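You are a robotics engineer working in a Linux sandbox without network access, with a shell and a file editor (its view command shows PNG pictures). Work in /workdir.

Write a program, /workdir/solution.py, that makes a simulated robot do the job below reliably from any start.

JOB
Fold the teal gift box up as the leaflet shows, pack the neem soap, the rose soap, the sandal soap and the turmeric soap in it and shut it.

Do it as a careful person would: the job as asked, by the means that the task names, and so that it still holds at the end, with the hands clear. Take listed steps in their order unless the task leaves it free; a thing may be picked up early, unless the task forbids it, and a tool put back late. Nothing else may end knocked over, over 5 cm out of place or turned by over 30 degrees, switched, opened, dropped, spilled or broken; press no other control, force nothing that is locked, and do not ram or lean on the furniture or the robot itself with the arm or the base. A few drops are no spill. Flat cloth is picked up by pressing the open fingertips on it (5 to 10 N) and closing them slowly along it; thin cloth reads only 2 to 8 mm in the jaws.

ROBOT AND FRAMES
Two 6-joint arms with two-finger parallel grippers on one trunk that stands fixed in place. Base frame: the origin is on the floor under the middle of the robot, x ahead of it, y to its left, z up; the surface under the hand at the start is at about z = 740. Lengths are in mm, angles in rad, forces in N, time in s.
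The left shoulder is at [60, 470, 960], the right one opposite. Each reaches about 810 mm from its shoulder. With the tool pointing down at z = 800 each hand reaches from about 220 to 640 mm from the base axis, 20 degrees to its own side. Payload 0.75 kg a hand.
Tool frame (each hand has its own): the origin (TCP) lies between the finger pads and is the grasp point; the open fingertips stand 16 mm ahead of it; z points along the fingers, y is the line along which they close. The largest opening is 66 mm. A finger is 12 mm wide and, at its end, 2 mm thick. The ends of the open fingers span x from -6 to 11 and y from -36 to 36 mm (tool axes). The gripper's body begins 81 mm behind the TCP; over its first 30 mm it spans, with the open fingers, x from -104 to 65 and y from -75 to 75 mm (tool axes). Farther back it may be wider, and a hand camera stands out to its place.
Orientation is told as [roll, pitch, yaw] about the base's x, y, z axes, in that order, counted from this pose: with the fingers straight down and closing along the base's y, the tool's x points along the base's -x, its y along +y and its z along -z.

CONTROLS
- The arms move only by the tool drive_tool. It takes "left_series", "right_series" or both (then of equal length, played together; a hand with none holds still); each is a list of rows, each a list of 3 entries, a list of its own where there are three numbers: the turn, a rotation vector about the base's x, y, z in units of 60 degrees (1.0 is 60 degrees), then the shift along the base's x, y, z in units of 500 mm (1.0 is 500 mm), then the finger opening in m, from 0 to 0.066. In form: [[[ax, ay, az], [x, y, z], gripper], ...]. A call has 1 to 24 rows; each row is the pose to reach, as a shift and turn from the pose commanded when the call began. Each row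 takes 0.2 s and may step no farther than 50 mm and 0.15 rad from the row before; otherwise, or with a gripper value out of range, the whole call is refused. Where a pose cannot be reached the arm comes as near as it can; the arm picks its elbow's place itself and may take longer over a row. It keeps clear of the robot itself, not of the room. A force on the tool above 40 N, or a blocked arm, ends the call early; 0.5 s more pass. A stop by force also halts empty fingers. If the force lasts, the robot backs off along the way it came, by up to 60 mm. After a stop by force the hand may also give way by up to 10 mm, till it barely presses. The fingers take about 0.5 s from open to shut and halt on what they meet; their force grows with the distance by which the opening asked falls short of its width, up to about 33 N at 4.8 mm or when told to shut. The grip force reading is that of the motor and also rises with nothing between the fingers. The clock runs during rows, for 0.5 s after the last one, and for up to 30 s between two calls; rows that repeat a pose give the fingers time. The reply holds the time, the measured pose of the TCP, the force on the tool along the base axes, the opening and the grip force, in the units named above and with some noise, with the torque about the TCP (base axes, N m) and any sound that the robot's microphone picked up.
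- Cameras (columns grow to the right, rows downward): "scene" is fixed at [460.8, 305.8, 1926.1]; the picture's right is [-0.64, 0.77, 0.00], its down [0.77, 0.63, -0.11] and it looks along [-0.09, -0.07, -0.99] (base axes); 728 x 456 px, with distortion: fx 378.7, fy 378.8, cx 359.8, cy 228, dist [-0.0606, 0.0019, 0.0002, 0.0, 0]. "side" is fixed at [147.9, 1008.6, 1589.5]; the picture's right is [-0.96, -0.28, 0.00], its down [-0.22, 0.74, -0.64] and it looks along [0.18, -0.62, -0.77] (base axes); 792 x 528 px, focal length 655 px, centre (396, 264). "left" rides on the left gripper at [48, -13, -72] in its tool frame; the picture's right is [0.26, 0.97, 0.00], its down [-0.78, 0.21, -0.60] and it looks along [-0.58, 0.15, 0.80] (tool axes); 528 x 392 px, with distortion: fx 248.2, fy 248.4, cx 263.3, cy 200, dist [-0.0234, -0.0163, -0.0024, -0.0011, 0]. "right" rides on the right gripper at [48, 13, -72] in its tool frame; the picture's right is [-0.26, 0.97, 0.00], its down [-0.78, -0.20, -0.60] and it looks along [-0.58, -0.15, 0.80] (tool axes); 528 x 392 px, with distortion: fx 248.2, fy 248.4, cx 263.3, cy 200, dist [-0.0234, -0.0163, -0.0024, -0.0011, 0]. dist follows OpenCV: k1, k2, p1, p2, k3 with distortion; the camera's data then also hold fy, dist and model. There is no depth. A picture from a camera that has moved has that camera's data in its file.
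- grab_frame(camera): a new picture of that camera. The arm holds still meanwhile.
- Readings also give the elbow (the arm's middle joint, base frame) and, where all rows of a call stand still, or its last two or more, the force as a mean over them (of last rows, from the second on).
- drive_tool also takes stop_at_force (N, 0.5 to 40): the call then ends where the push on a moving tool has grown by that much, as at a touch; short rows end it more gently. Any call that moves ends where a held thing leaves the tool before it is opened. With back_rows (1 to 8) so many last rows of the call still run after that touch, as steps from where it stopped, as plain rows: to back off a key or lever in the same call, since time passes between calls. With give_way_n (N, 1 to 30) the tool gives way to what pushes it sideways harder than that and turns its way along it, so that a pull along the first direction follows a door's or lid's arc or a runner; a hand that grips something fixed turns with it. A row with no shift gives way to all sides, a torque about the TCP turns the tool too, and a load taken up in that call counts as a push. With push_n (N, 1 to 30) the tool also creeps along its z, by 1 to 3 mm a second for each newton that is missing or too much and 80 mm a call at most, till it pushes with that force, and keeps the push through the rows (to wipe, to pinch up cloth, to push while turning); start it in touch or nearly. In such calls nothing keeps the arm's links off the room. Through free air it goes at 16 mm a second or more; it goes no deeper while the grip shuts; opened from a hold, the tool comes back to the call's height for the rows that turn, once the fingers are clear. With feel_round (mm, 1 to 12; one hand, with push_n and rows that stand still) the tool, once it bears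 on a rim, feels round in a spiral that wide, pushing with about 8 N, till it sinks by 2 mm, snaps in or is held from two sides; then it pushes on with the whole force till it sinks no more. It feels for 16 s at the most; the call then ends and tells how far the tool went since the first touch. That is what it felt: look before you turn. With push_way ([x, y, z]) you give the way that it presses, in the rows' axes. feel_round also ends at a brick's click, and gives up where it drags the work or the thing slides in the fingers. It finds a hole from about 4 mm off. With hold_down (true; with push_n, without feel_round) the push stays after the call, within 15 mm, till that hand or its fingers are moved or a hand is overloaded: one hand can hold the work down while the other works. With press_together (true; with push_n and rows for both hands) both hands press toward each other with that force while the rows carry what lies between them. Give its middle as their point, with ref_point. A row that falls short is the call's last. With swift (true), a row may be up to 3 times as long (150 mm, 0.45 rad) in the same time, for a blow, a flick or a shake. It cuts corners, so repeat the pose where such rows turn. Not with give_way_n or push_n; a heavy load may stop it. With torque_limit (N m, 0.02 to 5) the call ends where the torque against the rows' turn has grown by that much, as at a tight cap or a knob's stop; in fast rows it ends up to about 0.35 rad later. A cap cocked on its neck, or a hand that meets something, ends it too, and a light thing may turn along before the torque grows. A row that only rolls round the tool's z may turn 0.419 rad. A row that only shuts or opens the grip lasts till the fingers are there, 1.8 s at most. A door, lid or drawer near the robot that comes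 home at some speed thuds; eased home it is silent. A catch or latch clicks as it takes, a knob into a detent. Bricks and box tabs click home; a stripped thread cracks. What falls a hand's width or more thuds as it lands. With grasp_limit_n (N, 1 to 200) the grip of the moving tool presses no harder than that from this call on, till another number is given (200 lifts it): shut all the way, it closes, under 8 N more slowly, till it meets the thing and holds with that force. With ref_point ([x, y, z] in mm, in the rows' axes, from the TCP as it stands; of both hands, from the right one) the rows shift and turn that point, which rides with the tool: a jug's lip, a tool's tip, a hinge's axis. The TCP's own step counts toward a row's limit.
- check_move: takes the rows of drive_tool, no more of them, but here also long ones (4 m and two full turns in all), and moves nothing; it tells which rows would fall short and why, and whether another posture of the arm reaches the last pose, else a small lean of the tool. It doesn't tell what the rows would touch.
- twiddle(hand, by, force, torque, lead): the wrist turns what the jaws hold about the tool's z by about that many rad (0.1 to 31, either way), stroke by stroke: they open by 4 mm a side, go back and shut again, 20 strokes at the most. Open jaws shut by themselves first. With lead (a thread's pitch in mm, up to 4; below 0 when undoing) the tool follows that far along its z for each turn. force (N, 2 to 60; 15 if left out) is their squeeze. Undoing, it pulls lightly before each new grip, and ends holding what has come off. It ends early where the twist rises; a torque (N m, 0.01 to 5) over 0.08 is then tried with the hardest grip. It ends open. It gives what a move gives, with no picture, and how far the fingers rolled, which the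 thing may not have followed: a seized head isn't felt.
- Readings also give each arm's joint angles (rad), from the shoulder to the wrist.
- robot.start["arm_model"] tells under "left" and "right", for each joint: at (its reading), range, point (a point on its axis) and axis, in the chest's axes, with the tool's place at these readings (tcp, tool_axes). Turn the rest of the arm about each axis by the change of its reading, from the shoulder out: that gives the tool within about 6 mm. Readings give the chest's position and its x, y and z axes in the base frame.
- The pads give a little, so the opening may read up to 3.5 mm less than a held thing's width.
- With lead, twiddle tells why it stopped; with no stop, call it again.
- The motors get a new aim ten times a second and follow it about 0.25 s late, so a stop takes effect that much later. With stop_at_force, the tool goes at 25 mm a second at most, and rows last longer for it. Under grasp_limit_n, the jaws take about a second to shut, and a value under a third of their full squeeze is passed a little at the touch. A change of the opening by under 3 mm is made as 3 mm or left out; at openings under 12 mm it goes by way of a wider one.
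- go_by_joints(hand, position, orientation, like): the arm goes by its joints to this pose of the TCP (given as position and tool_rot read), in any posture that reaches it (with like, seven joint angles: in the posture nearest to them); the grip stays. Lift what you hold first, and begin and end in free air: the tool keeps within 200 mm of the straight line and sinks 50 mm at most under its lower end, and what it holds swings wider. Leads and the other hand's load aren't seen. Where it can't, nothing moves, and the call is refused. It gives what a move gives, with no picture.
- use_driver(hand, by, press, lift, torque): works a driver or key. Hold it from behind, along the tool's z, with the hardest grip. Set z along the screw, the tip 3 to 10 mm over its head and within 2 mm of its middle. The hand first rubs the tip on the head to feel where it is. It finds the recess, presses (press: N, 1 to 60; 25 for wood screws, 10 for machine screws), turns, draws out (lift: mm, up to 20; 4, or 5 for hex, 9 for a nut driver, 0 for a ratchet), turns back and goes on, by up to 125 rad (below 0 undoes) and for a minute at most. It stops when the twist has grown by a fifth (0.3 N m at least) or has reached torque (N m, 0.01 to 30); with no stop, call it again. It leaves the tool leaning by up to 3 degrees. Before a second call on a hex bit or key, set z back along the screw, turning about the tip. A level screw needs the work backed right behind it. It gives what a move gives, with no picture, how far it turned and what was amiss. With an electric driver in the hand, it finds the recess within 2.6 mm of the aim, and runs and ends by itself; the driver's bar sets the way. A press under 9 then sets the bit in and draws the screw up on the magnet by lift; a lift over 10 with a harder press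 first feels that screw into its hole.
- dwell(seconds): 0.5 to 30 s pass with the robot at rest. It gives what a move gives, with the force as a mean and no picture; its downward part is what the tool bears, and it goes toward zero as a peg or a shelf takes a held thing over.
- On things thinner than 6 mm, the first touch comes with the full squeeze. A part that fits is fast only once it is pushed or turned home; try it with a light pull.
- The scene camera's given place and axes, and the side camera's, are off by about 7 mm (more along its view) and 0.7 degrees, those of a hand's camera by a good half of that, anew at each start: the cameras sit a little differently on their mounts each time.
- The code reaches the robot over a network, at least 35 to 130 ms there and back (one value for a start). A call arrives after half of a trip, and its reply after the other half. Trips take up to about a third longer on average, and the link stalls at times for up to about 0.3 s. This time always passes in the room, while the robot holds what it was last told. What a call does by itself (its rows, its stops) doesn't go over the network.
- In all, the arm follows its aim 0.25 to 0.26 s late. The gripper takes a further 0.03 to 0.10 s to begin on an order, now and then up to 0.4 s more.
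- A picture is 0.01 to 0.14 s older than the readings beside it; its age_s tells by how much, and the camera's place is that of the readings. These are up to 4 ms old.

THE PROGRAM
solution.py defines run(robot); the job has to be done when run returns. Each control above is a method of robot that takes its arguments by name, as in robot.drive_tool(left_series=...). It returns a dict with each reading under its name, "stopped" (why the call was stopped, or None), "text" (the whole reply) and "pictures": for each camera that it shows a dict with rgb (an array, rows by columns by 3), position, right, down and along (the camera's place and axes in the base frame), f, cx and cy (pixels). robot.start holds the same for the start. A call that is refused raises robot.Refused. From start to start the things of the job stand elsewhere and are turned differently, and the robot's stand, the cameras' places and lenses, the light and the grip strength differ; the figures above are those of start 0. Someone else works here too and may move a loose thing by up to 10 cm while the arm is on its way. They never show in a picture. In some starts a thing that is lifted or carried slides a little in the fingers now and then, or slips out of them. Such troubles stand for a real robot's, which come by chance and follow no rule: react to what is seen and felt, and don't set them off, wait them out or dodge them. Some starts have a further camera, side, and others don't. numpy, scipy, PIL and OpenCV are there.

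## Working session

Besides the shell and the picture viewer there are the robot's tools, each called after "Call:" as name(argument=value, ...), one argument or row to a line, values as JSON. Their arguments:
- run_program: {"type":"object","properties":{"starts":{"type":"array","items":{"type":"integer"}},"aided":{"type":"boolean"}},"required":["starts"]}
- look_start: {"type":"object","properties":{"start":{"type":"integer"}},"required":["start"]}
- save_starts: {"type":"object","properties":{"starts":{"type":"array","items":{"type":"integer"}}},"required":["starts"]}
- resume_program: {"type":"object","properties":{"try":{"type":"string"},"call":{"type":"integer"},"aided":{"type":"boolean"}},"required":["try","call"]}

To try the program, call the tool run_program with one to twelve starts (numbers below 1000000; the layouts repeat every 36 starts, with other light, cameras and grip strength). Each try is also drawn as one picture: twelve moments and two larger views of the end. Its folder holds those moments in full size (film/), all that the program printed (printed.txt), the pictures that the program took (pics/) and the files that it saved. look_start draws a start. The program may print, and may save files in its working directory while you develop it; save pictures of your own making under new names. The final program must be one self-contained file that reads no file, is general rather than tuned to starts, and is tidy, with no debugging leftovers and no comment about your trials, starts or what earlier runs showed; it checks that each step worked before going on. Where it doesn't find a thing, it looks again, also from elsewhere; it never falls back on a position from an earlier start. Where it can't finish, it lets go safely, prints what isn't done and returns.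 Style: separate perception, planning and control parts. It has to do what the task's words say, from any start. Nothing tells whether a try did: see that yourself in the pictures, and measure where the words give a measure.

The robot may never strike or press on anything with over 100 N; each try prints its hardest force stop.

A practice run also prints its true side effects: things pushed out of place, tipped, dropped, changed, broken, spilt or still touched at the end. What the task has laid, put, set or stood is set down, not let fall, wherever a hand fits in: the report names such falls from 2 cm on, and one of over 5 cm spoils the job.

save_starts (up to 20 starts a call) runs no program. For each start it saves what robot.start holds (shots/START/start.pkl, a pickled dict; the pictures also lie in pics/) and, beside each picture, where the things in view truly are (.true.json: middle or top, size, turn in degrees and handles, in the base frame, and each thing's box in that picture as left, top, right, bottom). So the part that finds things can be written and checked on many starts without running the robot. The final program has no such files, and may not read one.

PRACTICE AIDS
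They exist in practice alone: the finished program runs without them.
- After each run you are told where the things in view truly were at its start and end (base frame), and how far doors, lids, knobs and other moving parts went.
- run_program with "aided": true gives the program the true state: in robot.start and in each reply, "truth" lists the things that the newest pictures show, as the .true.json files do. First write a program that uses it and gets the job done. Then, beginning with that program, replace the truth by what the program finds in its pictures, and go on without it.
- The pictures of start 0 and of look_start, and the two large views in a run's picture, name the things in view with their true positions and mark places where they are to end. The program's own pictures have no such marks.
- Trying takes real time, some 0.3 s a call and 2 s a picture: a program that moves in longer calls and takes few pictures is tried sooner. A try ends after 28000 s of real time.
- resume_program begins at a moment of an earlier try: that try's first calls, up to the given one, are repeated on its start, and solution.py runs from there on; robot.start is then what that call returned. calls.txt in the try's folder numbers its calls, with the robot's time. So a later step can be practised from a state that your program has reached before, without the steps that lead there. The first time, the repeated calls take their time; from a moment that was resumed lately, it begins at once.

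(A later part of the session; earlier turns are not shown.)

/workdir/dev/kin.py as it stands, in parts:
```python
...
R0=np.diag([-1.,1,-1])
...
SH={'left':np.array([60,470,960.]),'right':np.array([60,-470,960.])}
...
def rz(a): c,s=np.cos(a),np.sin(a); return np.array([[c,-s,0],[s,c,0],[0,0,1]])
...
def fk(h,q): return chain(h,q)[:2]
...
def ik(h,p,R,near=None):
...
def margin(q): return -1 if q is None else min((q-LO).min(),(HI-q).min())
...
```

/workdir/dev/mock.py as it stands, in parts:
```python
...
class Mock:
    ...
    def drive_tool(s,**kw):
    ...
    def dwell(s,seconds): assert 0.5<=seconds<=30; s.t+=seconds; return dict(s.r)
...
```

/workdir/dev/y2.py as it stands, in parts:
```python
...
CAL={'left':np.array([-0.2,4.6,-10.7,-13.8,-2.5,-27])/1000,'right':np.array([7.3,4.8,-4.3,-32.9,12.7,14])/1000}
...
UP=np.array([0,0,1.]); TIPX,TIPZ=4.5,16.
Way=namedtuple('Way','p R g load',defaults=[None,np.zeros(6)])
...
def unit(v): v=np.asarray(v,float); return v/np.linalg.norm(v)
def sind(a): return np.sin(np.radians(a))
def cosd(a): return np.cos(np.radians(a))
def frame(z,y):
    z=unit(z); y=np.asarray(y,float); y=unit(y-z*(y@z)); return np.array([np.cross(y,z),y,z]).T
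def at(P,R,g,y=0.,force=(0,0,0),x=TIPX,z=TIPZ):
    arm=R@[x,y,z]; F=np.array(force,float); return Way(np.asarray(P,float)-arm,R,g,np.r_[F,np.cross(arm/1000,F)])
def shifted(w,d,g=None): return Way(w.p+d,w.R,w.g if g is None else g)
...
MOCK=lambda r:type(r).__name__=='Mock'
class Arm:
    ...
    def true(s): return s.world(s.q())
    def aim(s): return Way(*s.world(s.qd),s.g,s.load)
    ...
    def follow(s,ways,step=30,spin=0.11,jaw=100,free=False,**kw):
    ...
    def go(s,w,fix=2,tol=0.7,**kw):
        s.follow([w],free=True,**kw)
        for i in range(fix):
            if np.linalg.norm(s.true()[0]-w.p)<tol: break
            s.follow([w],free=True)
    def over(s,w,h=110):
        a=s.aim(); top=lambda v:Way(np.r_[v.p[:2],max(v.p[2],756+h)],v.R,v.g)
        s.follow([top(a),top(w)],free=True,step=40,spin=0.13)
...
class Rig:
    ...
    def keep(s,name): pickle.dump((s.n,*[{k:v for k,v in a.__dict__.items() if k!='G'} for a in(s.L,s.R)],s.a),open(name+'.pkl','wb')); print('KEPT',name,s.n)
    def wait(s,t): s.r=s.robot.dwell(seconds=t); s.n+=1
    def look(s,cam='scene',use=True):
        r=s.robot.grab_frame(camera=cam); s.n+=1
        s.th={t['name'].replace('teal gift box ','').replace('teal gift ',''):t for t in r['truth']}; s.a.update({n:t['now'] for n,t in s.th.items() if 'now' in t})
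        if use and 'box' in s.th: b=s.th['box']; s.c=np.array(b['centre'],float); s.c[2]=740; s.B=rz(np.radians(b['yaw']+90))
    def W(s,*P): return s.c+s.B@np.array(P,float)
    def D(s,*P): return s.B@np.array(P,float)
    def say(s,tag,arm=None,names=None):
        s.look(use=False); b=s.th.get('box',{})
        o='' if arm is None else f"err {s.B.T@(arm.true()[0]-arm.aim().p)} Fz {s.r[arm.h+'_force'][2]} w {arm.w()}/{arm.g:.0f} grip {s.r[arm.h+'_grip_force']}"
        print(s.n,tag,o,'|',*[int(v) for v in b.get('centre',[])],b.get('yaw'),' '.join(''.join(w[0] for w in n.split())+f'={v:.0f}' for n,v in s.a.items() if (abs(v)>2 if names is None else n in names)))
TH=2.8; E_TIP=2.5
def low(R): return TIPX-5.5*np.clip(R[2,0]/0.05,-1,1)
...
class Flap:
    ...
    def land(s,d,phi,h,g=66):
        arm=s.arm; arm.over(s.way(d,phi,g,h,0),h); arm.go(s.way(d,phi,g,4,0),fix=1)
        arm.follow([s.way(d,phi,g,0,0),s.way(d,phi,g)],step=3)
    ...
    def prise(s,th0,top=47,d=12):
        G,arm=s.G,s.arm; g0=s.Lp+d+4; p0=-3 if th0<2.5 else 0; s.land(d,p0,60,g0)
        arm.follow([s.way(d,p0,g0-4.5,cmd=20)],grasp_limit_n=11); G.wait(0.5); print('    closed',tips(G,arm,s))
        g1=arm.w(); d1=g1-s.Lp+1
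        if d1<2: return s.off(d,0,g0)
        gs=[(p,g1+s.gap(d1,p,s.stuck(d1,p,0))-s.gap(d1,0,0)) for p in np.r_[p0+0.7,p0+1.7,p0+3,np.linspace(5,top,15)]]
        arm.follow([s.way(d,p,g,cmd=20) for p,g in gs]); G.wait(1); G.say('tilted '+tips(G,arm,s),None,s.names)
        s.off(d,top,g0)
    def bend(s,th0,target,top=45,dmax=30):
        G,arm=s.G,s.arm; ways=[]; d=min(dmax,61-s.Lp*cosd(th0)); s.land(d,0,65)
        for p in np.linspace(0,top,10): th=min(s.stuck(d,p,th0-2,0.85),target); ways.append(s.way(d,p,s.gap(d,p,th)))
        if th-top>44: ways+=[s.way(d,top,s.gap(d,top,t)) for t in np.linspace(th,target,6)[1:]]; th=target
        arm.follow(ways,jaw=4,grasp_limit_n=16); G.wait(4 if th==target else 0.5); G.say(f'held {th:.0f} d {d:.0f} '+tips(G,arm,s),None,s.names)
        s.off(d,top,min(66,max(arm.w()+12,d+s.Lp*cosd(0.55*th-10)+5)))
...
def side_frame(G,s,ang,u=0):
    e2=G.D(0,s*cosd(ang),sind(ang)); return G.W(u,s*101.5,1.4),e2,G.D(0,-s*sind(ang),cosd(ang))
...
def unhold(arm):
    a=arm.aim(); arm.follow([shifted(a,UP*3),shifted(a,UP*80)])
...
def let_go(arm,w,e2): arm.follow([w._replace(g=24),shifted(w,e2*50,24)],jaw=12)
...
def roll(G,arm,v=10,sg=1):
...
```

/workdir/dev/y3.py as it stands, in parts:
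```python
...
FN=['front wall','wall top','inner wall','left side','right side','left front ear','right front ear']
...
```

View /workdir/pics/m.png

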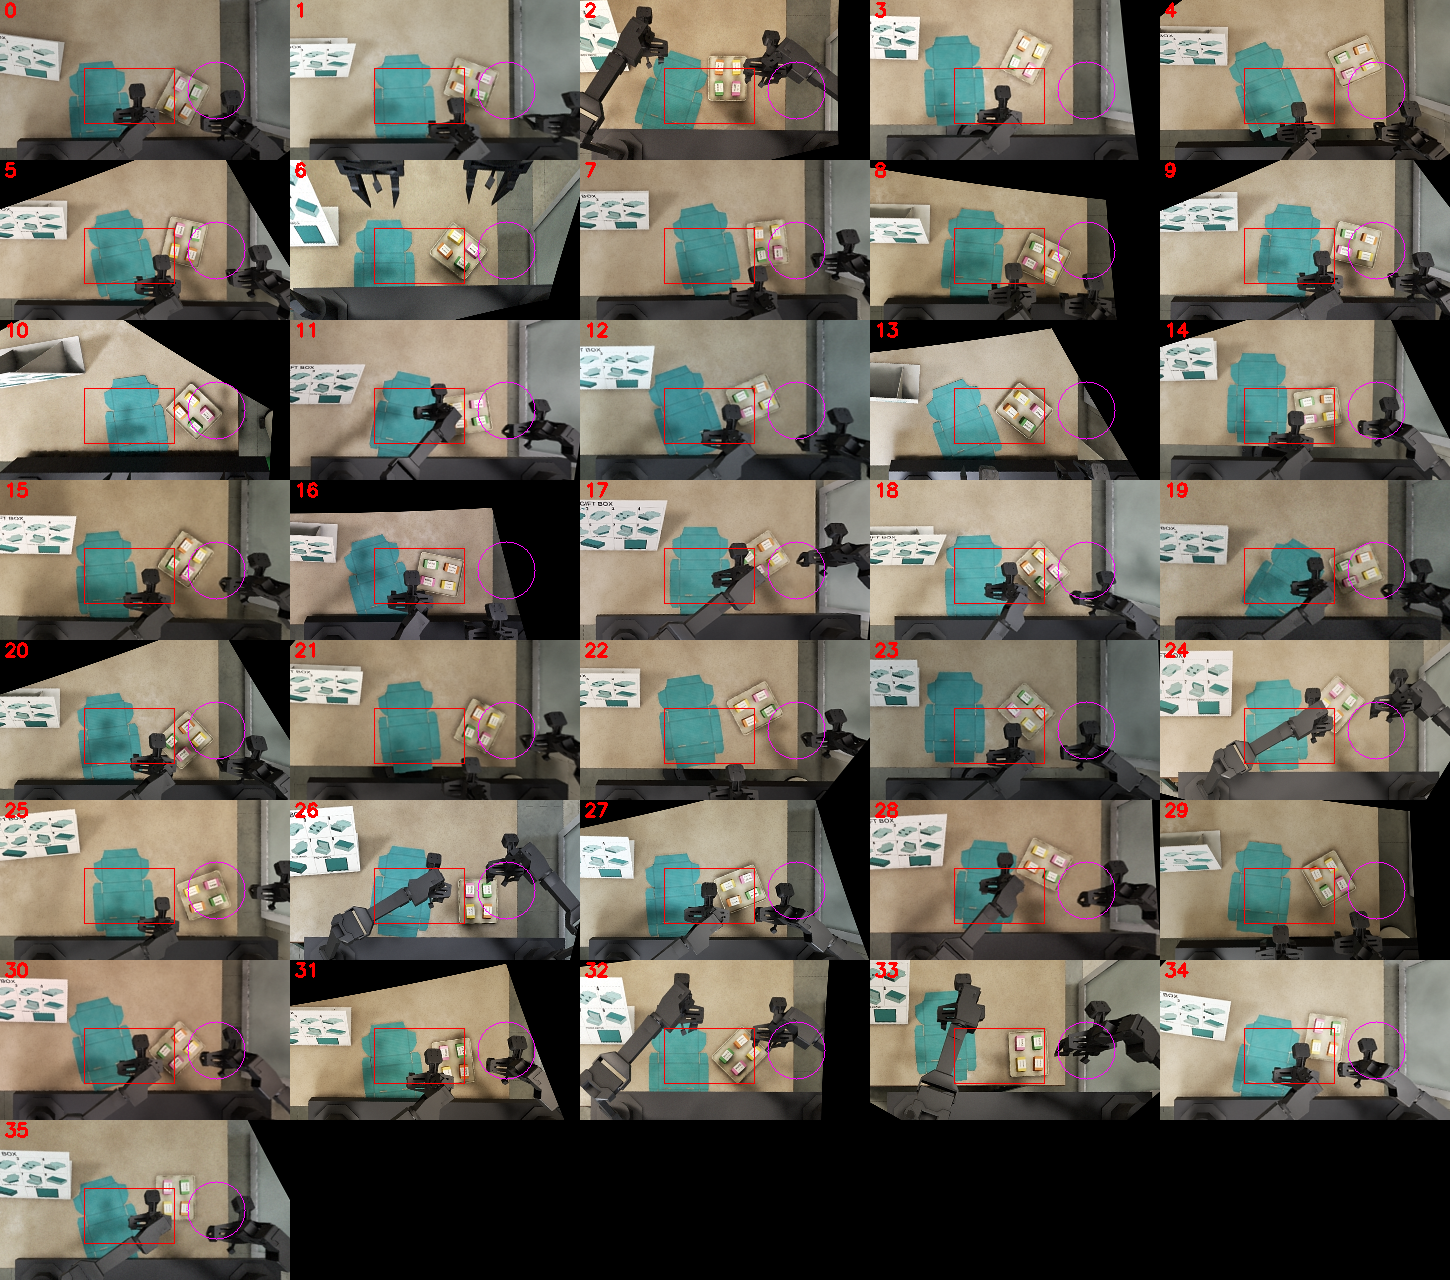

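```bash
cd /workdir/dev
cat > y4.py <<'EOF'
def feasible(arm,ws):
    q=None; m=9
    for w in ws:
        q=ik(arm.h,w.p,w.R,q); m=min(m,margin(q))
        if q is None: return -1
        m=min(m,q[4]*3-0.45)
    return m
def reach(arm,w,h=90):
    a=arm.aim(); top=lambda v:Way(np.r_[v.p[:2],max(v.p[2],756+h)],v.R,v.g); t=top(w); arm.follow([top(a)],free=True,step=40)
    q0=arm.qd+CAL[arm.h]; q1=ik(arm.h,t.p,t.R); n=int(max(np.abs(q1-q0).max()/0.25,np.linalg.norm(t.p-a.p)/80))+1; p0=arm.aim().p
    arm.follow([Way(p0+(t.p-p0)*k/n,fk(arm.h,q0+(q1-q0)*k/n)[1],w.g) for k in range(1,n+1)],step=45,spin=0.14)
Arm.over=reach
def away(arm): s=1 if arm.h=='left' else -1; reach(arm,Way(np.array([300,s*330,930.]),rz(-s*0.5)@R0,arm.g),150)
def press_at(arm,P,lean,tilt=20,press=15,yt=None):
    lean=unit(np.r_[lean[:2],0]); R=frame(lean*sind(tilt)-UP*cosd(tilt),np.cross(UP,lean) if yt is None else yt); w=lambda z,f=0:at(P+UP*z,R,0,0,-UP*press*f,x=low(R))
    arm.over(w(80),80); arm.go(w(25),fix=1); arm.follow([w(5),w(0)],step=20); arm.follow([w(-0.5,1)],step=3)
def drag_tray(G,goal):
    G.look(); P=np.array([*G.th['guest soap tray']['centre'][:2],744.]); Q=np.array([*goal,744.]); arm=G.R
    rr=lambda p:np.linalg.norm((p-SH['right'])[:2]); tilt=lambda p:np.interp(rr(p),[540,690],[0,36])
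    press_at(arm,P,P-SH['right'],tilt(P),8); ws=[]
    for t in np.linspace(0,1,8)[1:]:
        p=P+(Q-P)*t; ln=unit(np.r_[(p-SH['right'])[:2],0]); y0=np.cross(UP,unit(np.r_[(P-SH['right'])[:2],0])); R=frame(ln*sind(tilt(p))-UP*cosd(tilt(p)),y0); ws.append(at(p-UP*0.5,R,0,0,-UP*8,x=low(R)))
    arm.follow(ws,step=12); e=arm.true()[0]-arm.aim().p; unhold(arm); G.look(); print('tray',e,G.th['guest soap tray']['centre'],G.th['guest soap tray']['yaw'],[(t['centre'],t['yaw']) for n,t in G.th.items() if n.endswith(' soap')])
def move_box(G,arm,s,goal,yaw,u=0):
    G.look(); H,e2,n=side_frame(G,s,G.a['left side' if s>0 else 'right side'],u); c0=G.c; y0=np.arctan2(G.B[1,0],G.B[0,0]); c1=np.array([*goal,740.]); best=None
    for flip in(1,-1):
        R=frame(-e2,flip*n); w=at(H+e2*26,R,30); ws=[]
        for t in np.linspace(0,1,9):
            T=rz((np.radians(yaw)-y0)*t); ws.append(Way(c0+(c1-c0)*t+T@(w.p-c0),T@R,0))
        m=feasible(arm,ws)
        if best is None or m>best[0]: best=m,w,ws
    m,w,ws=best; arm.over(shifted(w,e2*45),70); arm.go(w,fix=1); arm.follow([w._replace(g=0)]*3,jaw=8,grasp_limit_n=22)
    arm.follow(ws,step=15,spin=0.07); arm.go(ws[-1],fix=1); let_go(arm,ws[-1],T@e2)
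    if MOCK(G.robot): G.th['box'].update(centre=[*goal,741],yaw=yaw-90)
    G.say(f'carried m={m:.1f}')
def fold(G,arm,name,Hb,nb,Lp,target,rest,dmax=38,lean=0):
    for k in range(8):
        G.look(); a=sum(G.a.get(n,0) for n in name); print('  ',name[0],round(a),G.c[:2])
        if a>rest: return
        assert k<7
        Fs=[Flap(G,arm,G.W(*Hb,0),G.D(*nb,0),Lp,sg,lean,names=name) for sg in(1,-1)]
        F=max(Fs,key=lambda F:feasible(arm,[F.way(12,0,66),F.way(12,25,60),F.way(12,47,50),F.way(38,45,10)]))
        if a<11: F.prise(a)
        else: F.bend(a,target,dmax=dmax)
        if MOCK(G.robot): G.th[name[0]]['now']=[24,70,90][min(k,2)]
def ear(G,arm,s,k,rad=38,dip=22,top=155,back=92):
    sn='left' if s>0 else 'right'; name=f"{sn} {'back' if k>0 else 'front'} ear"; G.look()
    H,e2,n=side_frame(G,s,G.a[sn+' side'],63 if k>0 else -63.5); t0=G.D(k,0,0); lv=H+e2*(46.5-dip)
    def way(a,g,flip):
        t=cosd(a)*t0+sind(a)*n; return at(lv+t*rad,frame(-e2,flip*np.cross(e2,t)),g,x=2.5)
    m,f=max((feasible(arm,[way(a,0,f) for a in np.linspace(0,top,9)]),f) for f in(1,-1)); w=way(G.a[name],30,f)
    arm.over(shifted(w,e2*45),70); arm.go(w,fix=1); arm.follow([w._replace(g=0)]*3,jaw=8,grasp_limit_n=25)
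    arm.follow([way(a,0,f) for a in np.linspace(G.a[name],top,20)[1:]],spin=0.145); G.wait(3); G.say(f'top m={m:.1f}',arm,[name,sn+' side'])
    arm.follow([way(a,0,f) for a in np.linspace(top,back,9)[1:]],spin=0.145); let_go(arm,way(back,0,f),e2); G.say('ear done',None,[name,sn+' side'])
EOF
python3 - <<'EOF'
s=open('y2.py').read()
s=s.replace("G.wait(1); G.say('tilted '","G.wait(4); G.say('tilted '")
s=s.replace("        G,arm=s.G,s.arm; ways=[]; d=min(dmax,61-s.Lp*cosd(th0)); s.land(d,0,65)","        G,arm=s.G,s.arm; ways=[]; d=min(dmax,61-s.Lp*cosd(th0)); s.land(d,0,65); target=min(target,88+top+np.degrees(np.arcsin(d*cosd(top)/s.Lp)))")
s=s.replace("if th-top>44:","if th-top>40:")
open('y2.py','w').write(s)
EOF
cat > e24.py <<'EOF'
def run(robot):
    G=Rig(robot); G.a.update({n:0 for n in FN+['left back ear','right back ear','back wall','lid','lid flap','left lid wing','right lid wing']})
    away(G.L); drag_tray(G,(680,-250)); drag_tray(G,(430,-390)); away(G.R)
    fold(G,G.L,['left side'],(0,101.5),(0,1),48.2,165,82); G.keep('left')
    move_box(G,G.L,1,(345,0),15); away(G.L)
    fold(G,G.R,['right side'],(-30,-101.5),(0,-1),48.2,165,82); G.keep('sides')
    move_box(G,G.R,-1,(340,0),90,u=-35); G.keep('turned')
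    G.look(); press_at(G.L,G.W(185,20,TH),G.W(185,20,TH)-SH['left'],15,15)
    ear(G,G.R,-1,-1); ear(G,G.R,1,-1); unhold(G.L)
    G.look(); press_at(G.R,G.W(-140,0,TH),G.W(-140,0,TH)-SH['right'],25,15)
    ear(G,G.L,-1,1); ear(G,G.L,1,1); unhold(G.R); away(G.L); G.say('ears'); G.keep('ears')
    fold(G,G.R,['inner wall','wall top'],(-118,10),(-1,0),49,165,88); G.say('creased'); G.keep('creased')
EOF
cat kin.py y2.py y3.py y4.py e24.py > ../solution.py; python3 mock.py 9 0 2>&1 | cut -c1-110 | grep -v "held\|tilted\|closed\|ear done" | tail -50
```

```text
tray [-0.9 -1.6 -4.6] [428.0, -280.0, 747.0] 167.0 [([480.0, -239.0, 754.0], -100.0), ([399.0, -220.0, 754.0],
tray [0.6 0.3 5.6] [428.0, -280.0, 747.0] 167.0 [([480.0, -239.0, 754.0], -100.0), ([399.0, -220.0, 754.0], -1
   left side 0 [342.  49.]
   left side 24 [342.  49.]
   left side 70 [342.  49.]
   left side 90 [342.  49.]
KEPT left 55
66 carried m=0.6  | 345 0 741 -75 ls=90
   right side 0 [345.   0.]
   right side 24 [345.   0.]
   right side 70 [345.   0.]
Traceback (most recent call last):
  File "/workdir/dev/mock.py", line 35, in <module>
    import runpy,os; os.chdir('/tmp'); m=Mock(int(sys.argv[1])); runpy.run_path('/workdir/solution.py')['run']
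                                                                 ~~~~~~~~~~~~~~~~~~~~~~~~~~~~~~~~~~~~~~~~~~~~~
  File "/workdir/solution.py", line 335, in run
    fold(G,G.R,['right side'],(-30,-101.5),(0,-1),48.2,165,82); G.keep('sides')
    ~~~~^^^^^^^^^^^^^^^^^^^^^^^^^^^^^^^^^^^^^^^^^^^^^^^^^^^^^^
  File "/workdir/solution.py", line 319, in fold
    else: F.bend(a,target,dmax=dmax)
          ~~~~~~^^^^^^^^^^^^^^^^^^^^
  File "/workdir/solution.py", line 171, in bend
  File "/workdir/solution.py", line 102, in follow
    for q,fr,g,load in s.rows(ways,step,spin,jaw):
                       ~~~~~~^^^^^^^^^^^^^^^^^^^^
  File "/workdir/solution.py", line 93, in rows
    assert margin(qn)>0.02,(s.h,b.p,qn)
           ^^^^^^^^^^^^^^^
AssertionError: ('right', array([327.9, -69.4, 766.5]), array([ 1.2,  1.2,  0.7, -0.5,  1.9, -2.2]))
```

```bash
cd /workdir/dev; sed -i 's/(345,0),15/(335,-30),10/; s/(-30,-101.5),(0,-1)/(-35,-101.5),(0,-1)/; s/(-118,10),(-1,0)/(-118,25),(-1,0)/; s/(340,0),90/(340,-15),90/' e24.py
cat kin.py y2.py y3.py y4.py e24.py > ../solution.py; python3 mock.py 9 0 2>&1 | cut -c1-110 | grep -v "held\|tilted\|closed\|ear done" | tail -40
```

```text
CLEAR right [305.8 -92.  759.6] -4 14
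CLEAR right [305.8 -92.  759.6] -4 14
CLEAR right [305.8 -92.  759.6] -4 14
CLEAR right [305.8 -92.  759.6] -4 14
CLEAR right [306.2 -94.2 763. ] -4 18
CLEAR right [306.6 -96.4 766.4] -3 21
CLEAR right [307.  -98.6 769.8] -3 25
   right side 90 [335. -30.]
KEPT sides 98
110 carried m=0.2  | 340 -15 741 0 ls=90 rs=90
KEPT turned 110
126 top m=0.3 err [ 0.5 -4.3  6.1] Fz -0.3 w 0.0/0 grip 0.0 | 340 -15 741 0 rs=90 rfe=0
138 top m=0.4 err [-0.9  1.2  2.9] Fz -0.3 w 0.0/0 grip 0.0 | 340 -15 741 0 ls=90 lfe=0
158 top m=0.2 err [-2.1 -2.7  6.8] Fz -0.5 w 0.0/0 grip 0.0 | 340 -15 741 0 rs=90 rbe=0
HANDS left [255.6  11.3 781.4] 13
170 top m=0.4 err [1.3 0.9 3.2] Fz -0.5 w 0.0/0 grip 0.0 | 340 -15 741 0 ls=90 lbe=0
177 ears  | 340 -15 741 0 ls=90 rs=90
KEPT ears 177
   inner wall 0 [340. -15.]
   inner wall 24 [340. -15.]
   inner wall 70 [340. -15.]
Traceback (most recent call last):
  File "/workdir/dev/mock.py", line 35, in <module>
    import runpy,os; os.chdir('/tmp'); m=Mock(int(sys.argv[1])); runpy.run_path('/workdir/solution.py')['run']
                                                                 ~~~~~~~~~~~~~~~~~~~~~~~~~~~~~~~~~~~~~~~~~~~~~
  File "/workdir/solution.py", line 341, in run
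    fold(G,G.R,['inner wall','wall top'],(-118,25),(-1,0),49,165,88); G.say('creased'); G.keep('creased')
    ~~~~^^^^^^^^^^^^^^^^^^^^^^^^^^^^^^^^^^^^^^^^^^^^^^^^^^^^^^^^^^^^
  File "/workdir/solution.py", line 319, in fold
    else: F.bend(a,target,dmax=dmax)
          ~~~~~~^^^^^^^^^^^^^^^^^^^^
  File "/workdir/solution.py", line 171, in bend
  File "/workdir/solution.py", line 102, in follow
    for q,fr,g,load in s.rows(ways,step,spin,jaw):
                       ~~~~~~^^^^^^^^^^^^^^^^^^^^
  File "/workdir/solution.py", line 93, in rows
    assert margin(qn)>0.02,(s.h,b.p,qn)
           ^^^^^^^^^^^^^^^
AssertionError: ('right', array([310.5, -87.5, 759.9]), array([ 1.1,  1.2,  0.7, -0.3,  1.9, -2. ]))
```

```bash
cd /workdir/dev; sed -i 's/(335,-30),10/(345,-40),10/; s/(-35,-101.5),(0,-1)/(-20,-101.5),(0,-1)/; s/(340,-15),90/(345,-25),95/; s/G.W(-140,0,TH),G.W(-140,0,TH)-SH\[.right.\],25/G.W(-145,-20,TH),G.D(1,0,0),25/' e24.py
cat kin.py y2.py y3.py y4.py e24.py > ../solution.py; python3 mock.py 9 0 2>&1 | cut -c1-110 | grep -v "held\|tilted\|closed\|ear done" | tail -30
```

```text
   left side 24 [342.  49.]
   left side 70 [342.  49.]
   left side 90 [342.  49.]
KEPT left 55
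66 carried m=0.5  | 345 -40 741 -80 ls=90
   right side 0 [345. -40.]
   right side 24 [345. -40.]
   right side 70 [345. -40.]
   right side 90 [345. -40.]
KEPT sides 98
110 carried m=0.2  | 345 -25 741 5 ls=90 rs=90
KEPT turned 110
126 top m=0.3 err [-0.  -4.2  5.9] Fz -0.3 w 0.0/0 grip 0.0 | 345 -25 741 5 rs=90 rfe=0
138 top m=0.5 err [-1.6  1.9  4.3] Fz -0.3 w 0.0/0 grip 0.0 | 345 -25 741 5 ls=90 lfe=0
158 top m=0.1 err [-2.3 -2.5  7.1] Fz -0.5 w 0.0/0 grip 0.0 | 345 -25 741 5 rs=90 rbe=0
HANDS left [267.7   0.9 781.4] 19
HANDS left [263.4  -2.9 781.4] 20
HANDS left [258.6  -6.2 781.4] 19
170 top m=0.2 err [0.3 0.3 3.4] Fz -0.5 w 0.0/0 grip 0.0 | 345 -25 741 5 ls=90 lbe=0
HANDS left [263.3  -3.1 781.4] 21
HANDS left [267.4   0.7 781.4] 19
177 ears  | 345 -25 741 5 ls=90 rs=90
KEPT ears 177
   inner wall 0 [345. -25.]
   inner wall 24 [345. -25.]
   inner wall 70 [345. -25.]
   inner wall 90 [345. -25.]
208 creased  | 345 -25 741 5 iw=90 ls=90 rs=90
KEPT creased 208
mock ok 153 calls 278 s
```

Call:
run_program(
  starts=[9],
  aided=true,
)

```text
start 9: the program crashed; ended at 77 s after 54 calls; force stops 0; side effects: soap dish was pushed out of place; gift box is still touched; picture: runs/040_start9/film.png
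truly, at the start (base frame, mm): teal gift box middle [342.0, 49.0, 741.0], turned -95.0 degrees; neem soap middle [480.0, -239.0, 754.0], turned -100.0 degrees; teal gift box inside top [344.0, 49.0, 743.0], turned -95.0 degrees; rose soap middle [399.0, -220.0, 754.0], turned -105.0 degrees; sandal soap middle [457.0, -340.0, 754.0], turned -107.0 degrees; turmeric soap middle [375.0, -321.0, 754.0], turned -101.0 degrees; teal gift box back wall middle [433.0, 41.0, 741.0], turned to 0.0 degrees (shut 90.0, open 0.0); guest soap tray middle [428.0, -280.0, 747.0], turned 167.0 degrees; teal gift box right side middle [331.0, -76.0, 741.0], turned to 0.0 degrees (shut 90.0, open 0.0); teal gift box front wall middle [252.0, 56.0, 741.0], turned to -0.0 degrees (shut 90.0, open 0.0); teal gift box right back ear middle [421.0, -84.0, 741.0], turned to 0.0 degrees (shut 90.0, open 0.0); teal gift box wall top middle [224.0, 59.0, 741.0], turned to -0.0 degrees (shut 90.0, open 0.0); teal gift box right front ear middle [239.0, -68.0, 741.0], turned to -0.0 degrees (shut 90.0, open 0.0); teal gift box left side middle [353.0, 174.0, 741.0], turned to -0.0 degrees (shut 90.0, open 0.0); teal gift box inner wall middle [198.0, 61.0, 741.0], turned to 0.0 degrees (shut 90.0, open 0.0); teal gift box lid middle [518.0, 34.0, 741.0], turned to 0.0 degrees (shut 90.0, open 0.0)
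truly, at the end (base frame, mm): teal gift box middle [341.0, 26.0, 741.0], turned -93.0 degrees; neem soap middle [453.0, -338.0, 754.0], turned -100.0 degrees; teal gift box inside top [343.0, 26.0, 743.0], turned -93.0 degrees; rose soap middle [400.0, -329.0, 754.0], turned -105.0 degrees; sandal soap middle [458.0, -450.0, 754.0], turned -107.0 degrees; turmeric soap middle [376.0, -430.0, 754.0], turned -101.0 degrees; teal gift box left side middle [348.0, 145.0, 758.0], turned to 43.5 degrees (shut 90.0, open 0.0); teal gift box left front ear middle [256.0, 150.0, 758.0], turned to 0.0 degrees (shut 90.0, open 0.0); teal gift box left back ear middle [438.0, 139.0, 758.0], turned to 0.0 degrees (shut 90.0, open 0.0); teal gift box front wall middle [251.0, 31.0, 742.0], turned to 0.1 degrees (shut 90.0, open 0.0); teal gift box back wall middle [432.0, 21.0, 741.0], turned to 0.0 degrees (shut 90.0, open 0.0); teal gift box wall top middle [223.0, 33.0, 742.0], turned to -0.0 degrees (shut 90.0, open 0.0); teal gift box inner wall middle [197.0, 34.0, 742.0], turned to -0.0 degrees (shut 90.0, open 0.0); teal gift box left lid wing middle [527.0, 130.0, 742.0], turned to 0.0 degrees (shut 90.0, open 0.0); teal gift box lid middle [517.0, 16.0, 742.0], turned to 0.0 degrees (shut 90.0, open 0.0); teal gift box right side middle [334.0, -100.0, 742.0], turned to 0.0 degrees (shut 90.0, open 0.0)
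truly, parts that move: teal gift box back wall turns from 90 (shut) to 0 (open) degrees: 0 at the start, 0 to 0 on the way, 0 at the end; teal gift box right side turns from 90 (shut) to 0 (open) degrees: 0 at the start, 0 to 0 on the way, 0 at the end; teal gift box front wall turns from 90 (shut) to 0 (open) degrees: -0 at the start, -0 to 0.1 on the way, 0.1 at the end; teal gift box right back ear turns from 90 (shut) to 0 (open) degrees: 0 at the start, 0 to 0 on the way, 0 at the end; teal gift box wall top turns from 90 (shut) to 0 (open) degrees: -0 at the start, -0 to -0 on the way, -0 at the end; teal gift box right front ear turns from 90 (shut) to 0 (open) degrees: -0 at the start, -0 to -0 on the way, -0 at the end; teal gift box left side turns from 90 (shut) to 0 (open) degrees: -0 at the start, -0 to 85.3 on the way, 43.5 at the end; teal gift box inner wall turns from 90 (shut) to 0 (open) degrees: 0 at the start, 0 to 0 on the way, -0 at the end
tray [-1.6  2.6 -0.7] [684.0, -244.0, 747.0] 167.0 [([707.0, -194.0, 754.0], -100.0), ([655.0, -184.0, 754.0], -105.0), ([713.0, -304.0, 754.0], -107.0), ([631.0, -285.0, 754.0], -101.0)]
tray [4.8 3.5 0.1] [429.0, -389.0, 747.0] 167.0 [([453.0, -338.0, 754.0], -100.0), ([400.0, -329.0, 754.0], -105.0), ([458.0, -450.0, 754.0], -107.0), ([376.0, -430.0, 754.0], -101.0)]
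   left side 0 [342.  49.]
    closed A z 2.6 n -9.1 B z 0.1 n 47.5 w 56.6 grip 8.9 Fz 23.7 M -0.53
37 tilted A z 1.7 n -6.5 B z 17.5 n 7.0 w 19.4 grip 0.1 Fz 9.4 M 0.00  | 341 45 741 -94.0 ls=23
   left side 23 [341.  43.]
47 held 82 d 17 A z 1.5 n -17.9 B z 36.1 n 15.4 w 46.7 grip 0.2 Fz 22.8 M -0.47  | 341 43 741 -94.0 ls=85
   left side 44 [341.  26.]
Traceback (most recent call last):
  File "solution.py", line 333, in run
    fold(G,G.L,['left side'],(0,101.5),(0,1),48.2,165,82); G.keep('left')
    ~~~~^^^^^^^^^^^^^^^^^^^^^^^^^^^^^^^^^^^^^^^^^^^^^^^^^
  File "solution.py", line 319, in fold
    else: F.bend(a,target,dmax=dmax)
          ~~~~~~^^^^^^^^^^^^^^^^^^^^
  File "solution.py", line 171, in bend
    arm.follow(ways,jaw=4,grasp_limit_n=16); G.wait(4 if th==target else 0.5); G.say(f'held {th:.0f} d {d:.0f} '+tips(G,arm,s),None,s.names)
    ~~~~~~~~~~^^^^^^^^^^^^^^^^^^^^^^^^^^^^^
  File "solution.py", line 102, in follow
    for q,fr,g,load in s.rows(ways,step,spin,jaw):
                       ~~~~~~^^^^^^^^^^^^^^^^^^^^
  File "solution.py", line 93, in rows
    assert margin(qn)>0.02,(s.h,b.p,qn)
           ^^^^^^^^^^^^^^^
AssertionError: ('left', array([340.3,  97.7, 763.5]), array([-1.1,  1.2,  0.7,  0.4,  1.9,  2.1]))
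```

```bash
mkdir -p /workdir/src; cd /workdir/src
cat > a_geometry.py <<'EOF'
"""Fold the teal gift box as the leaflet shows, pack the four soaps in it and shut it.

Parts: geometry, the model of the box, perception, planning, arm control, and the job itself.
Lengths are in mm, forces in N, joint angles in rad, all other angles in degrees.
"""
from collections import namedtuple

import cv2
import numpy as np
from scipy.ndimage import map_coordinates
from scipy.optimize import least_squares
from scipy.spatial.transform import Rotation


class Unfinished(Exception):
    """A step cannot be done."""


# ======================================================================================
# Geometry
# ======================================================================================

X, Y, UP = np.eye(3)
TABLE = 740.0


def vec(*values):
    return np.array(values, float)


def sin(degrees):
    return np.sin(np.radians(degrees))


def cos(degrees):
    return np.cos(np.radians(degrees))


def unit(v):
    return np.asarray(v, float) / np.linalg.norm(v)


def turn(axis, degrees):
    """Rotation matrix (or matrices) about a unit axis."""
    x, y, z = axis
    cross = np.array([[0, -z, y], [z, 0, -x], [-y, x, 0]])
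    angle = np.asarray(degrees, float)[..., None, None]
    return np.eye(3) + sin(angle) * cross + (1 - cos(angle)) * (cross @ cross)


def turn_between(a, b):
    """Rotation vector that takes the axes a to the axes b."""
    return Rotation.from_matrix(b @ a.T).as_rotvec()


def axes(z, y):
    """Tool axes with the fingers along z, closing as nearly along y as they can."""
    z = unit(z)
    y = unit(y - z * (y @ z))
    return np.array([np.cross(y, z), y, z]).T


def place(pose, points):
    """Points of a thing that lies at pose (x, y, yaw; or many such), in the base frame."""
    pose = np.asarray(pose, float)
    origin = np.concatenate([pose[..., :2], np.full(pose.shape[:-1] + (1,), TABLE)], -1)
    if np.ndim(points) == 2:
        origin = origin[..., None, :]
    return origin + np.asarray(points, float) @ np.swapaxes(turn(UP, pose[..., 2]), -1, -2)


def rectangle(length, width, z=0.0):
    return np.array([[-1, -1, 0], [1, -1, 0], [1, 1, 0], [-1, 1, 0]]) * vec(length, width, 0) / 2 + UP * z


def along_outline(corners, step):
    """Points round a polygon, at most step apart."""
    return np.concatenate([np.linspace(a, b, int(np.linalg.norm(b - a) / step) + 1, endpoint=False)
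                           for a, b in zip(corners, np.roll(corners, -1, 0))])


class Way(namedtuple('Way', 'p R gap push', defaults=[np.zeros(3)])):
    """A pose of a hand, its opening, and the force that its fingertips are to exert."""

    def shifted(self, by):
        return Way(self.p + by, self.R, self.gap)

    def backed(self, distance):
        return self.shifted(-self.R[:, 2] * distance)

    def opened(self, gap):
        return self._replace(gap=gap)

    def placed(self, pose):
        R = turn(UP, pose[2])
        return Way(place(pose, self.p), R @ self.R, self.gap, R @ self.push)


TIP = vec(4.5, 0, 16)   # middle of the fingertips' ends in the tool frame
TIP_WIDTH, TIP_THICKNESS, WIDEST = 11.0, 2.5, 66.0


def tips_at(point, R, gap, across=0.0, push=(0, 0, 0), lowest=False):
    """The way with the fingertips' end (so far across the jaws; or its lowest corner) at a point."""
    corner = -TIP_WIDTH / 2 * np.clip(R[2, 0] / 0.05, -1, 1) if lowest else 0.0
    return Way(point - R @ (TIP + vec(corner, across, 0)), R, gap, vec(*push))


# ---- Kinematics of the arms

SHOULDER = {'left': vec(60, 470, 960), 'right': vec(60, -470, 960)}
JOINT_SIGNS = {'left': vec(-1, 1, 1, -1, 1, -1), 'right': np.ones(6)}
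JOINT_LOW = vec(-3.054, -1.815, 0.035, -3.054, -1.833, -3.054)
JOINT_HIGH = vec(3.054, 1.222, 3.107, 3.054, 2.199, 3.054)
UPPER_ARM, UPPER_ARM_BEND, FOREARM, HAND = 305.85, 0.1963, 300.0, 199.7
FINGERS_DOWN = np.diag([-1.0, 1, -1])
FLANGE = np.array([[0, 0, 1.0], [0, 1, 0], [-1, 0, 0]])
PLATFORM_FRONT, PLATFORM_UNDERSIDE, PLATFORM_TOP = 183.0, 785.0, 830.0


def joint(axis, angle):
    return turn(axis, np.degrees(angle))


def chain(side, q):
    """TCP, tool axes, and a point and the direction of each joint's axis."""
    shoulder, waist = SHOULDER[side], joint(UP, q[0])
    elbow = shoulder + waist @ joint(Y, q[1] + UPPER_ARM_BEND) @ UP * UPPER_ARM
    forearm = waist @ joint(Y, q[1] + q[2] - np.pi / 2)
    wrist = elbow + forearm[:, 0] * FOREARM
    rolled = forearm @ joint(X, q[3])
    R = rolled @ joint(Y, q[4]) @ joint(X, q[5]) @ FLANGE
    points = np.array([shoulder, shoulder, elbow, wrist, wrist, wrist])
    directions = np.array([UP, waist[:, 1], waist[:, 1], forearm[:, 0], rolled[:, 1], R[:, 2]])
    return wrist + R[:, 2] * HAND, R, points, directions


def forward(side, q):
    return chain(side, q)[:2]


def inverse(side, p, R):
    """Joint angles for one pose or many; nan where the arm is too short."""
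    wrist = p - R[..., 2] * HAND - SHOULDER[side]
    out, distance = np.hypot(wrist[..., 0], wrist[..., 1]), np.linalg.norm(wrist, axis=-1)
    with np.errstate(invalid='ignore'):
        at_shoulder = np.arccos((UPPER_ARM ** 2 + distance ** 2 - FOREARM ** 2) / (2 * UPPER_ARM * distance))
        at_elbow = np.arccos((UPPER_ARM ** 2 + FOREARM ** 2 - distance ** 2) / (2 * UPPER_ARM * FOREARM))
    q0 = np.arctan2(wrist[..., 1], wrist[..., 0])
    q1 = np.arctan2(out, wrist[..., 2]) - at_shoulder - UPPER_ARM_BEND
    q2 = np.pi - at_elbow + UPPER_ARM_BEND
    M = np.swapaxes(joint(UP, q0) @ joint(Y, q1 + q2 - np.pi / 2), -1, -2) @ R @ FLANGE.T
    return np.stack([q0, q1, q2, np.arctan2(M[..., 1, 0], -M[..., 2, 0]), np.arccos(np.clip(M[..., 0, 0], -1, 1)),
                     np.arctan2(M[..., 0, 1], M[..., 0, 2])], -1)


def joint_margin(q):
    return np.nan_to_num(np.minimum(q - JOINT_LOW, JOINT_HIGH - q).min(-1), nan=-1.0)


def block(xs, ys, zs):
    return np.array([[x, y, z] for x in xs for y in ys for z in zs], float)


# Rail, two cameras and wrist of a gripper, in its tool frame.
HAND_BLOCKS = [block((-37, 25), (-75, 75), (-103, -72)), block((25, 62), (-28, 28), (-93, -73)),
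               block((-114, -37), (-22, 22), (-145, -96)), block((-35, 35), (-40, 40), (-230, -103))]
EOF
cat > b_box.py <<'EOF'


# ======================================================================================
# The box: u (x) points from the base to the lid, v (y) to the left, z up from the table
# ======================================================================================

CARD = 2.8
Panel = namedtuple('Panel', 'parent hinge outward outline')   # as it lies in the flat blank


def cut_blank():
    def flat(points):
        return np.array([[u, v, CARD / 2] for u, v in points])

    def both_halves(points):
        return flat(points + [(u, -v) for u, v in reversed(points)])

    def across(parent, u, half):
        return Panel(parent, vec(u, 0, CARD / 2), X * np.sign(u), both_halves(half))

    panels = {
        'base': Panel(None, None, None, both_halves([(-66.5, 101.5), (66.4, 101.5)])),
        'front wall': across('base', -66.5, [(-66.5, 101.5), (-115.2, 101.5)]),
        'wall top': across('front wall', -115.2, [(-115.2, 99.3), (-121.7, 99.3)]),
        'inner wall': across('wall top', -121.7, [(-121.7, 99.3), (-167, 96.5), (-167, 73), (-170.2, 71),
                                                  (-170.2, 41), (-167, 39)]),
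        'back wall': across('base', 66.4, [(66.4, 101.5), (114.4, 101.5)]),
        'lid': across('back wall', 114.4, [(114.4, 97.2), (237.5, 97.2)]),
        'flap': across('lid', 237.5, [(237.5, 92), (276.5, 81)]),
    }
    for name, s in (('left', 1), ('right', -1)):
        def beside(parent, hinge, outward, points):
            return Panel(parent, vec(hinge[0], s * hinge[1], CARD / 2), outward, flat([(u, s * v) for u, v in points]))

        panels[name + ' side'] = beside('base', (0, 101.5), s * Y,
                                        [(-63.5, 101.5), (-63.5, 149.7), (63, 149.7), (63, 101.5)])
        panels[name + ' front ear'] = beside(name + ' side', (-63.5, 126), -X,
                                             [(-63.5, 104.5), (-122, 104.5), (-122, 138), (-104, 148), (-63.5, 148)])
        panels[name + ' back ear'] = beside(name + ' side', (63, 126), X,
                                            [(63, 104.5), (118, 104.5), (118, 138), (100, 148), (63, 148)])
        panels[name + ' wing'] = beside('lid', (188, 97.2), s * Y, [(120.5, 97.2), (125, 112.5), (140, 126),
                                                                    (163, 137.5), (214, 137.5), (229.5, 97.2)])
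    return panels


PANELS = cut_blank()
CREASES = [name for name in PANELS if name != 'base']
SOAP = vec(70, 40, 21)
TRAY, TRAY_FLOOR = vec(190, 220, 14), 4.0


def panel_frames(angles):
    """For each panel, (R, t) that take its points from the flat blank to their folded place."""
    frames = {'base': (np.eye(3), np.zeros(3))}
    for name in CREASES:
        panel = PANELS[name]
        R, t = frames[panel.parent]
        fold = turn(np.cross(panel.outward, UP), angles[name])
        frames[name] = R @ fold, t + R @ (panel.hinge - fold @ panel.hinge)
    return frames


def footprint(angles):
    """Points along the edges of all panels."""
    return np.concatenate([along_outline(PANELS[name].outline, 40) @ R.T + t
                           for name, (R, t) in panel_frames(angles).items()])


def depth(name):
    """How far a panel reaches from its crease."""
    panel = PANELS[name]
    return 45.3 if name == 'inner wall' else ((panel.outline - panel.hinge) @ panel.outward).max()
EOF
cat > e_control.py <<'EOF'


# ======================================================================================
# Arm control
# ======================================================================================

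class Link:
    """The robot and its latest readings."""

    def __init__(self, robot):
        self.robot, self.readings = robot, robot.start

    def wait(self, seconds):
        self.readings = self.robot.dwell(seconds=seconds)

    def drive(self, side, rows, **options):
        self.readings = self.robot.drive_tool(**{side + '_series': rows}, **options)
        return self.readings


class Blocked(Exception):
    """A hand has met something hard, or cannot go where it is sent."""


class Arm:
    """One arm, commanded in true coordinates, ahead of its joints' play, sag and give."""
    PLAY = vec(3, 16, 8, 2, 4.5, 3.5) / 1000        # rad
    SAG = vec(0, 3.2, 1.1, 8, 3, 0) / 1000          # rad per N m of its own weight
    STIFFNESS = vec(105, 245, 280, 30, 80, 12)      # N m per rad
    State = namedtuple('State', 'q heading gap push')

    def __init__(self, link, side):
        self.link, self.side = link, side
        self.offsets, self.shift = np.zeros(6), np.zeros(3)   # true less read: joints, and place
        self.state = self.State(self.joints(), np.zeros(6), min(WIDEST, self.width()), np.zeros(3))
        self.relax()

    def width(self):
        return self.link.readings[self.side + '_width']

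    def grip_force(self):
        return self.link.readings[self.side + '_grip_force']

    def joints(self):
        """Joint readings, worked back from the tool's pose, which is told more finely."""
        readings = self.link.readings
        R = Rotation.from_euler('xyz', readings[self.side + '_tool_rot']).as_matrix() @ FINGERS_DOWN
        fine = inverse(self.side, vec(*readings[self.side + '_position']), R)
        coarse = np.delete(readings[self.side + '_joint angles'], 2) * JOINT_SIGNS[self.side]
        return fine if np.abs(fine - coarse).max() < 0.05 else coarse

    def pose_at(self, q):
        p, R = forward(self.side, q + self.offsets)
        return p + self.shift, R

    def measured(self):
        return Way(*self.pose_at(self.joints()), self.width())

    def aim(self):
        return Way(*self.pose_at(self.state.q), self.state.gap, self.state.push)

    def solve(self, way):
        q = inverse(self.side, way.p - self.shift, way.R) - self.offsets
        if joint_margin(q) < 0.01:
            raise Blocked('out of reach')
        return q

    def command(self, state):
        p, R, points, directions = chain(self.side, state.q)
        masses = ((0.8, points[1:3].mean(0), 2), (0.75, points[2:4].mean(0), 3), (1.0, points[3] + R[:, 2] * 85, 6))

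        def torques(force, at):
            return (directions * np.cross((at - points) / 1000, force)).sum(1)

        weight = sum(torques(-9.81 * mass * UP, at) * (np.arange(6) < borne_by) for mass, at, borne_by in masses)
        return (state.q - self.SAG * weight + self.PLAY * state.heading + self.correction
                + torques(state.push, p + R @ TIP) / self.STIFFNESS)

    def relax(self):
        """Take the present pose for the one that was aimed at."""
        self.correction = np.zeros(6)
        self.state = self.state._replace(q=self.joints(), push=np.zeros(3))
        self.commanded = self.command(self.state)

    def play(self, steps, **options):
        """Send steps of (joints, opening, push) as rows; go on where only the grip has lost touch."""
        while steps:
            rows, states = self.rows(steps)
            reply = self.link.drive(self.side, rows, **options)
            if not reply['stopped'] and 'out of reach' not in reply['text']:
                self.commanded, self.state, count = states[-1]
                steps = steps[count:]
                continue
            self.state = self.state._replace(gap=min(WIDEST, self.width()))
            self.relax()
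            if 'left the tool' not in (reply['stopped'] or ''):
                raise Blocked(reply['stopped'] or 'out of reach')
            apart = [np.abs(q - self.state.q).sum() for q, _, _ in steps[:states[-1][2]]]
            steps = steps[int(np.argmin(apart)):]

    def rows(self, steps):
        """The rows of one call, and after each the command, the state and how many steps are done."""
        origin, start = forward(self.side, self.commanded)
        rows, states, state, last = [], [], self.state, self.commanded
        for count, (q, gap, push) in enumerate(steps, 1):
            state = self.State(q, np.clip(state.heading + (q - state.q) / 0.0015, -1, 1), gap, push)
            command = self.command(state)
            (p0, R0), (p1, R1) = forward(self.side, last), forward(self.side, command)
            parts = int(max(np.linalg.norm(p1 - p0) / 46, np.linalg.norm(turn_between(R0, R1)) / 0.14)) + 1
            if rows and len(rows) + parts > 24:
                break
            for part in np.linspace(last, command, parts + 1)[1:]:
                p, R = forward(self.side, part)
                rows.append([(turn_between(start, R) / (np.pi / 3)).tolist(), ((p - origin) / 500).tolist(),
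                             float(np.clip(gap, 0, WIDEST)) / 1000])
            last = command
            states.append((command, state, count))
        return rows, states

    def follow(self, ways, step=30.0, spin=0.11, jaw=100.0, **options):
        """Go straight from way to way, by at most so many mm, rad and mm of opening a row."""
        steps, a = [], self.aim()
        for b in ways:
            rotation = turn_between(a.R, b.R)
            count = int(max(np.linalg.norm(b.p - a.p) / step, np.linalg.norm(rotation) / spin,
                            abs(b.gap - a.gap) / jaw, np.linalg.norm(b.push - a.push) / 8)) + 1
            for t in np.linspace(0, 1, count + 1)[1:]:
                way = Way(a.p + (b.p - a.p) * t, Rotation.from_rotvec(rotation * t).as_matrix() @ a.R, 0)
                steps.append((self.solve(way), a.gap + (b.gap - a.gap) * t, a.push + (b.push - a.push) * t))
            a = b
        self.play(steps, **options)

    def reach(self, way, tolerance=0.7, tries=2):
        """Go to a way through free air, and mend what is left of the error."""
        for _ in range(tries):
            self.relax()
            self.follow([way])
            if np.linalg.norm(self.measured().p - way.p) < tolerance:
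                break

    def insist(self):
        """Under a load, aim beyond the way by as much as the arm has fallen short."""
        self.correction = np.clip(self.correction + self.state.q - self.joints(), -0.03, 0.03)
        self.follow([self.aim()])

    def travel(self, way, height):
        """Rise, and swing by the joints to above a way, with the fingertips so high over the table."""
        def raised(w):
            return w.shifted(UP * max(0.0, TABLE + height + TIP[2] - w.p[2]))

        self.relax()
        here = self.aim()
        rise = np.linspace(here.p, raised(here).p, int((raised(here).p[2] - here.p[2]) / 35) + 2)[1:]
        steps = [(self.solve(Way(p, here.R, 0)), here.gap, np.zeros(3)) for p in rise]
        q0, q1 = steps[-1][0], self.solve(raised(way))
        count = int((np.abs(q1 - q0) / vec(0.08, 0.08, 0.08, 0.13, 0.13, 0.13)).max()) + 1
        self.play(steps + [(q, way.gap, np.zeros(3)) for q in np.linspace(q0, q1, count + 1)[1:]])

    def pinch(self, force):
        self.follow([self.aim().opened(0)] * 3, jaw=8, grasp_limit_n=force)

    def let_go(self, gap=26.0, distance=50.0):
        way = self.aim().shifted(0).opened(gap)
        self.follow([way, way, way.backed(distance)], jaw=12)

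    def press(self, way, height):
        """Come down on the way's point and bear on it with its push."""
        self.travel(way.shifted(0), height)
        self.reach(way.shifted(UP * 4.5))
        self.follow([way.shifted(UP * 0.5), way], step=3)

    def lift(self, by=70.0):
        way = self.aim()
        self.follow([way.shifted(UP * 3), way.shifted(UP * by)])

    def park(self):
        s = 1 if self.side == 'left' else -1
        self.travel(Way(vec(250, s * 480, 1010), FINGERS_DOWN, self.state.gap), 200)
EOF
```

```text
(no output)
```

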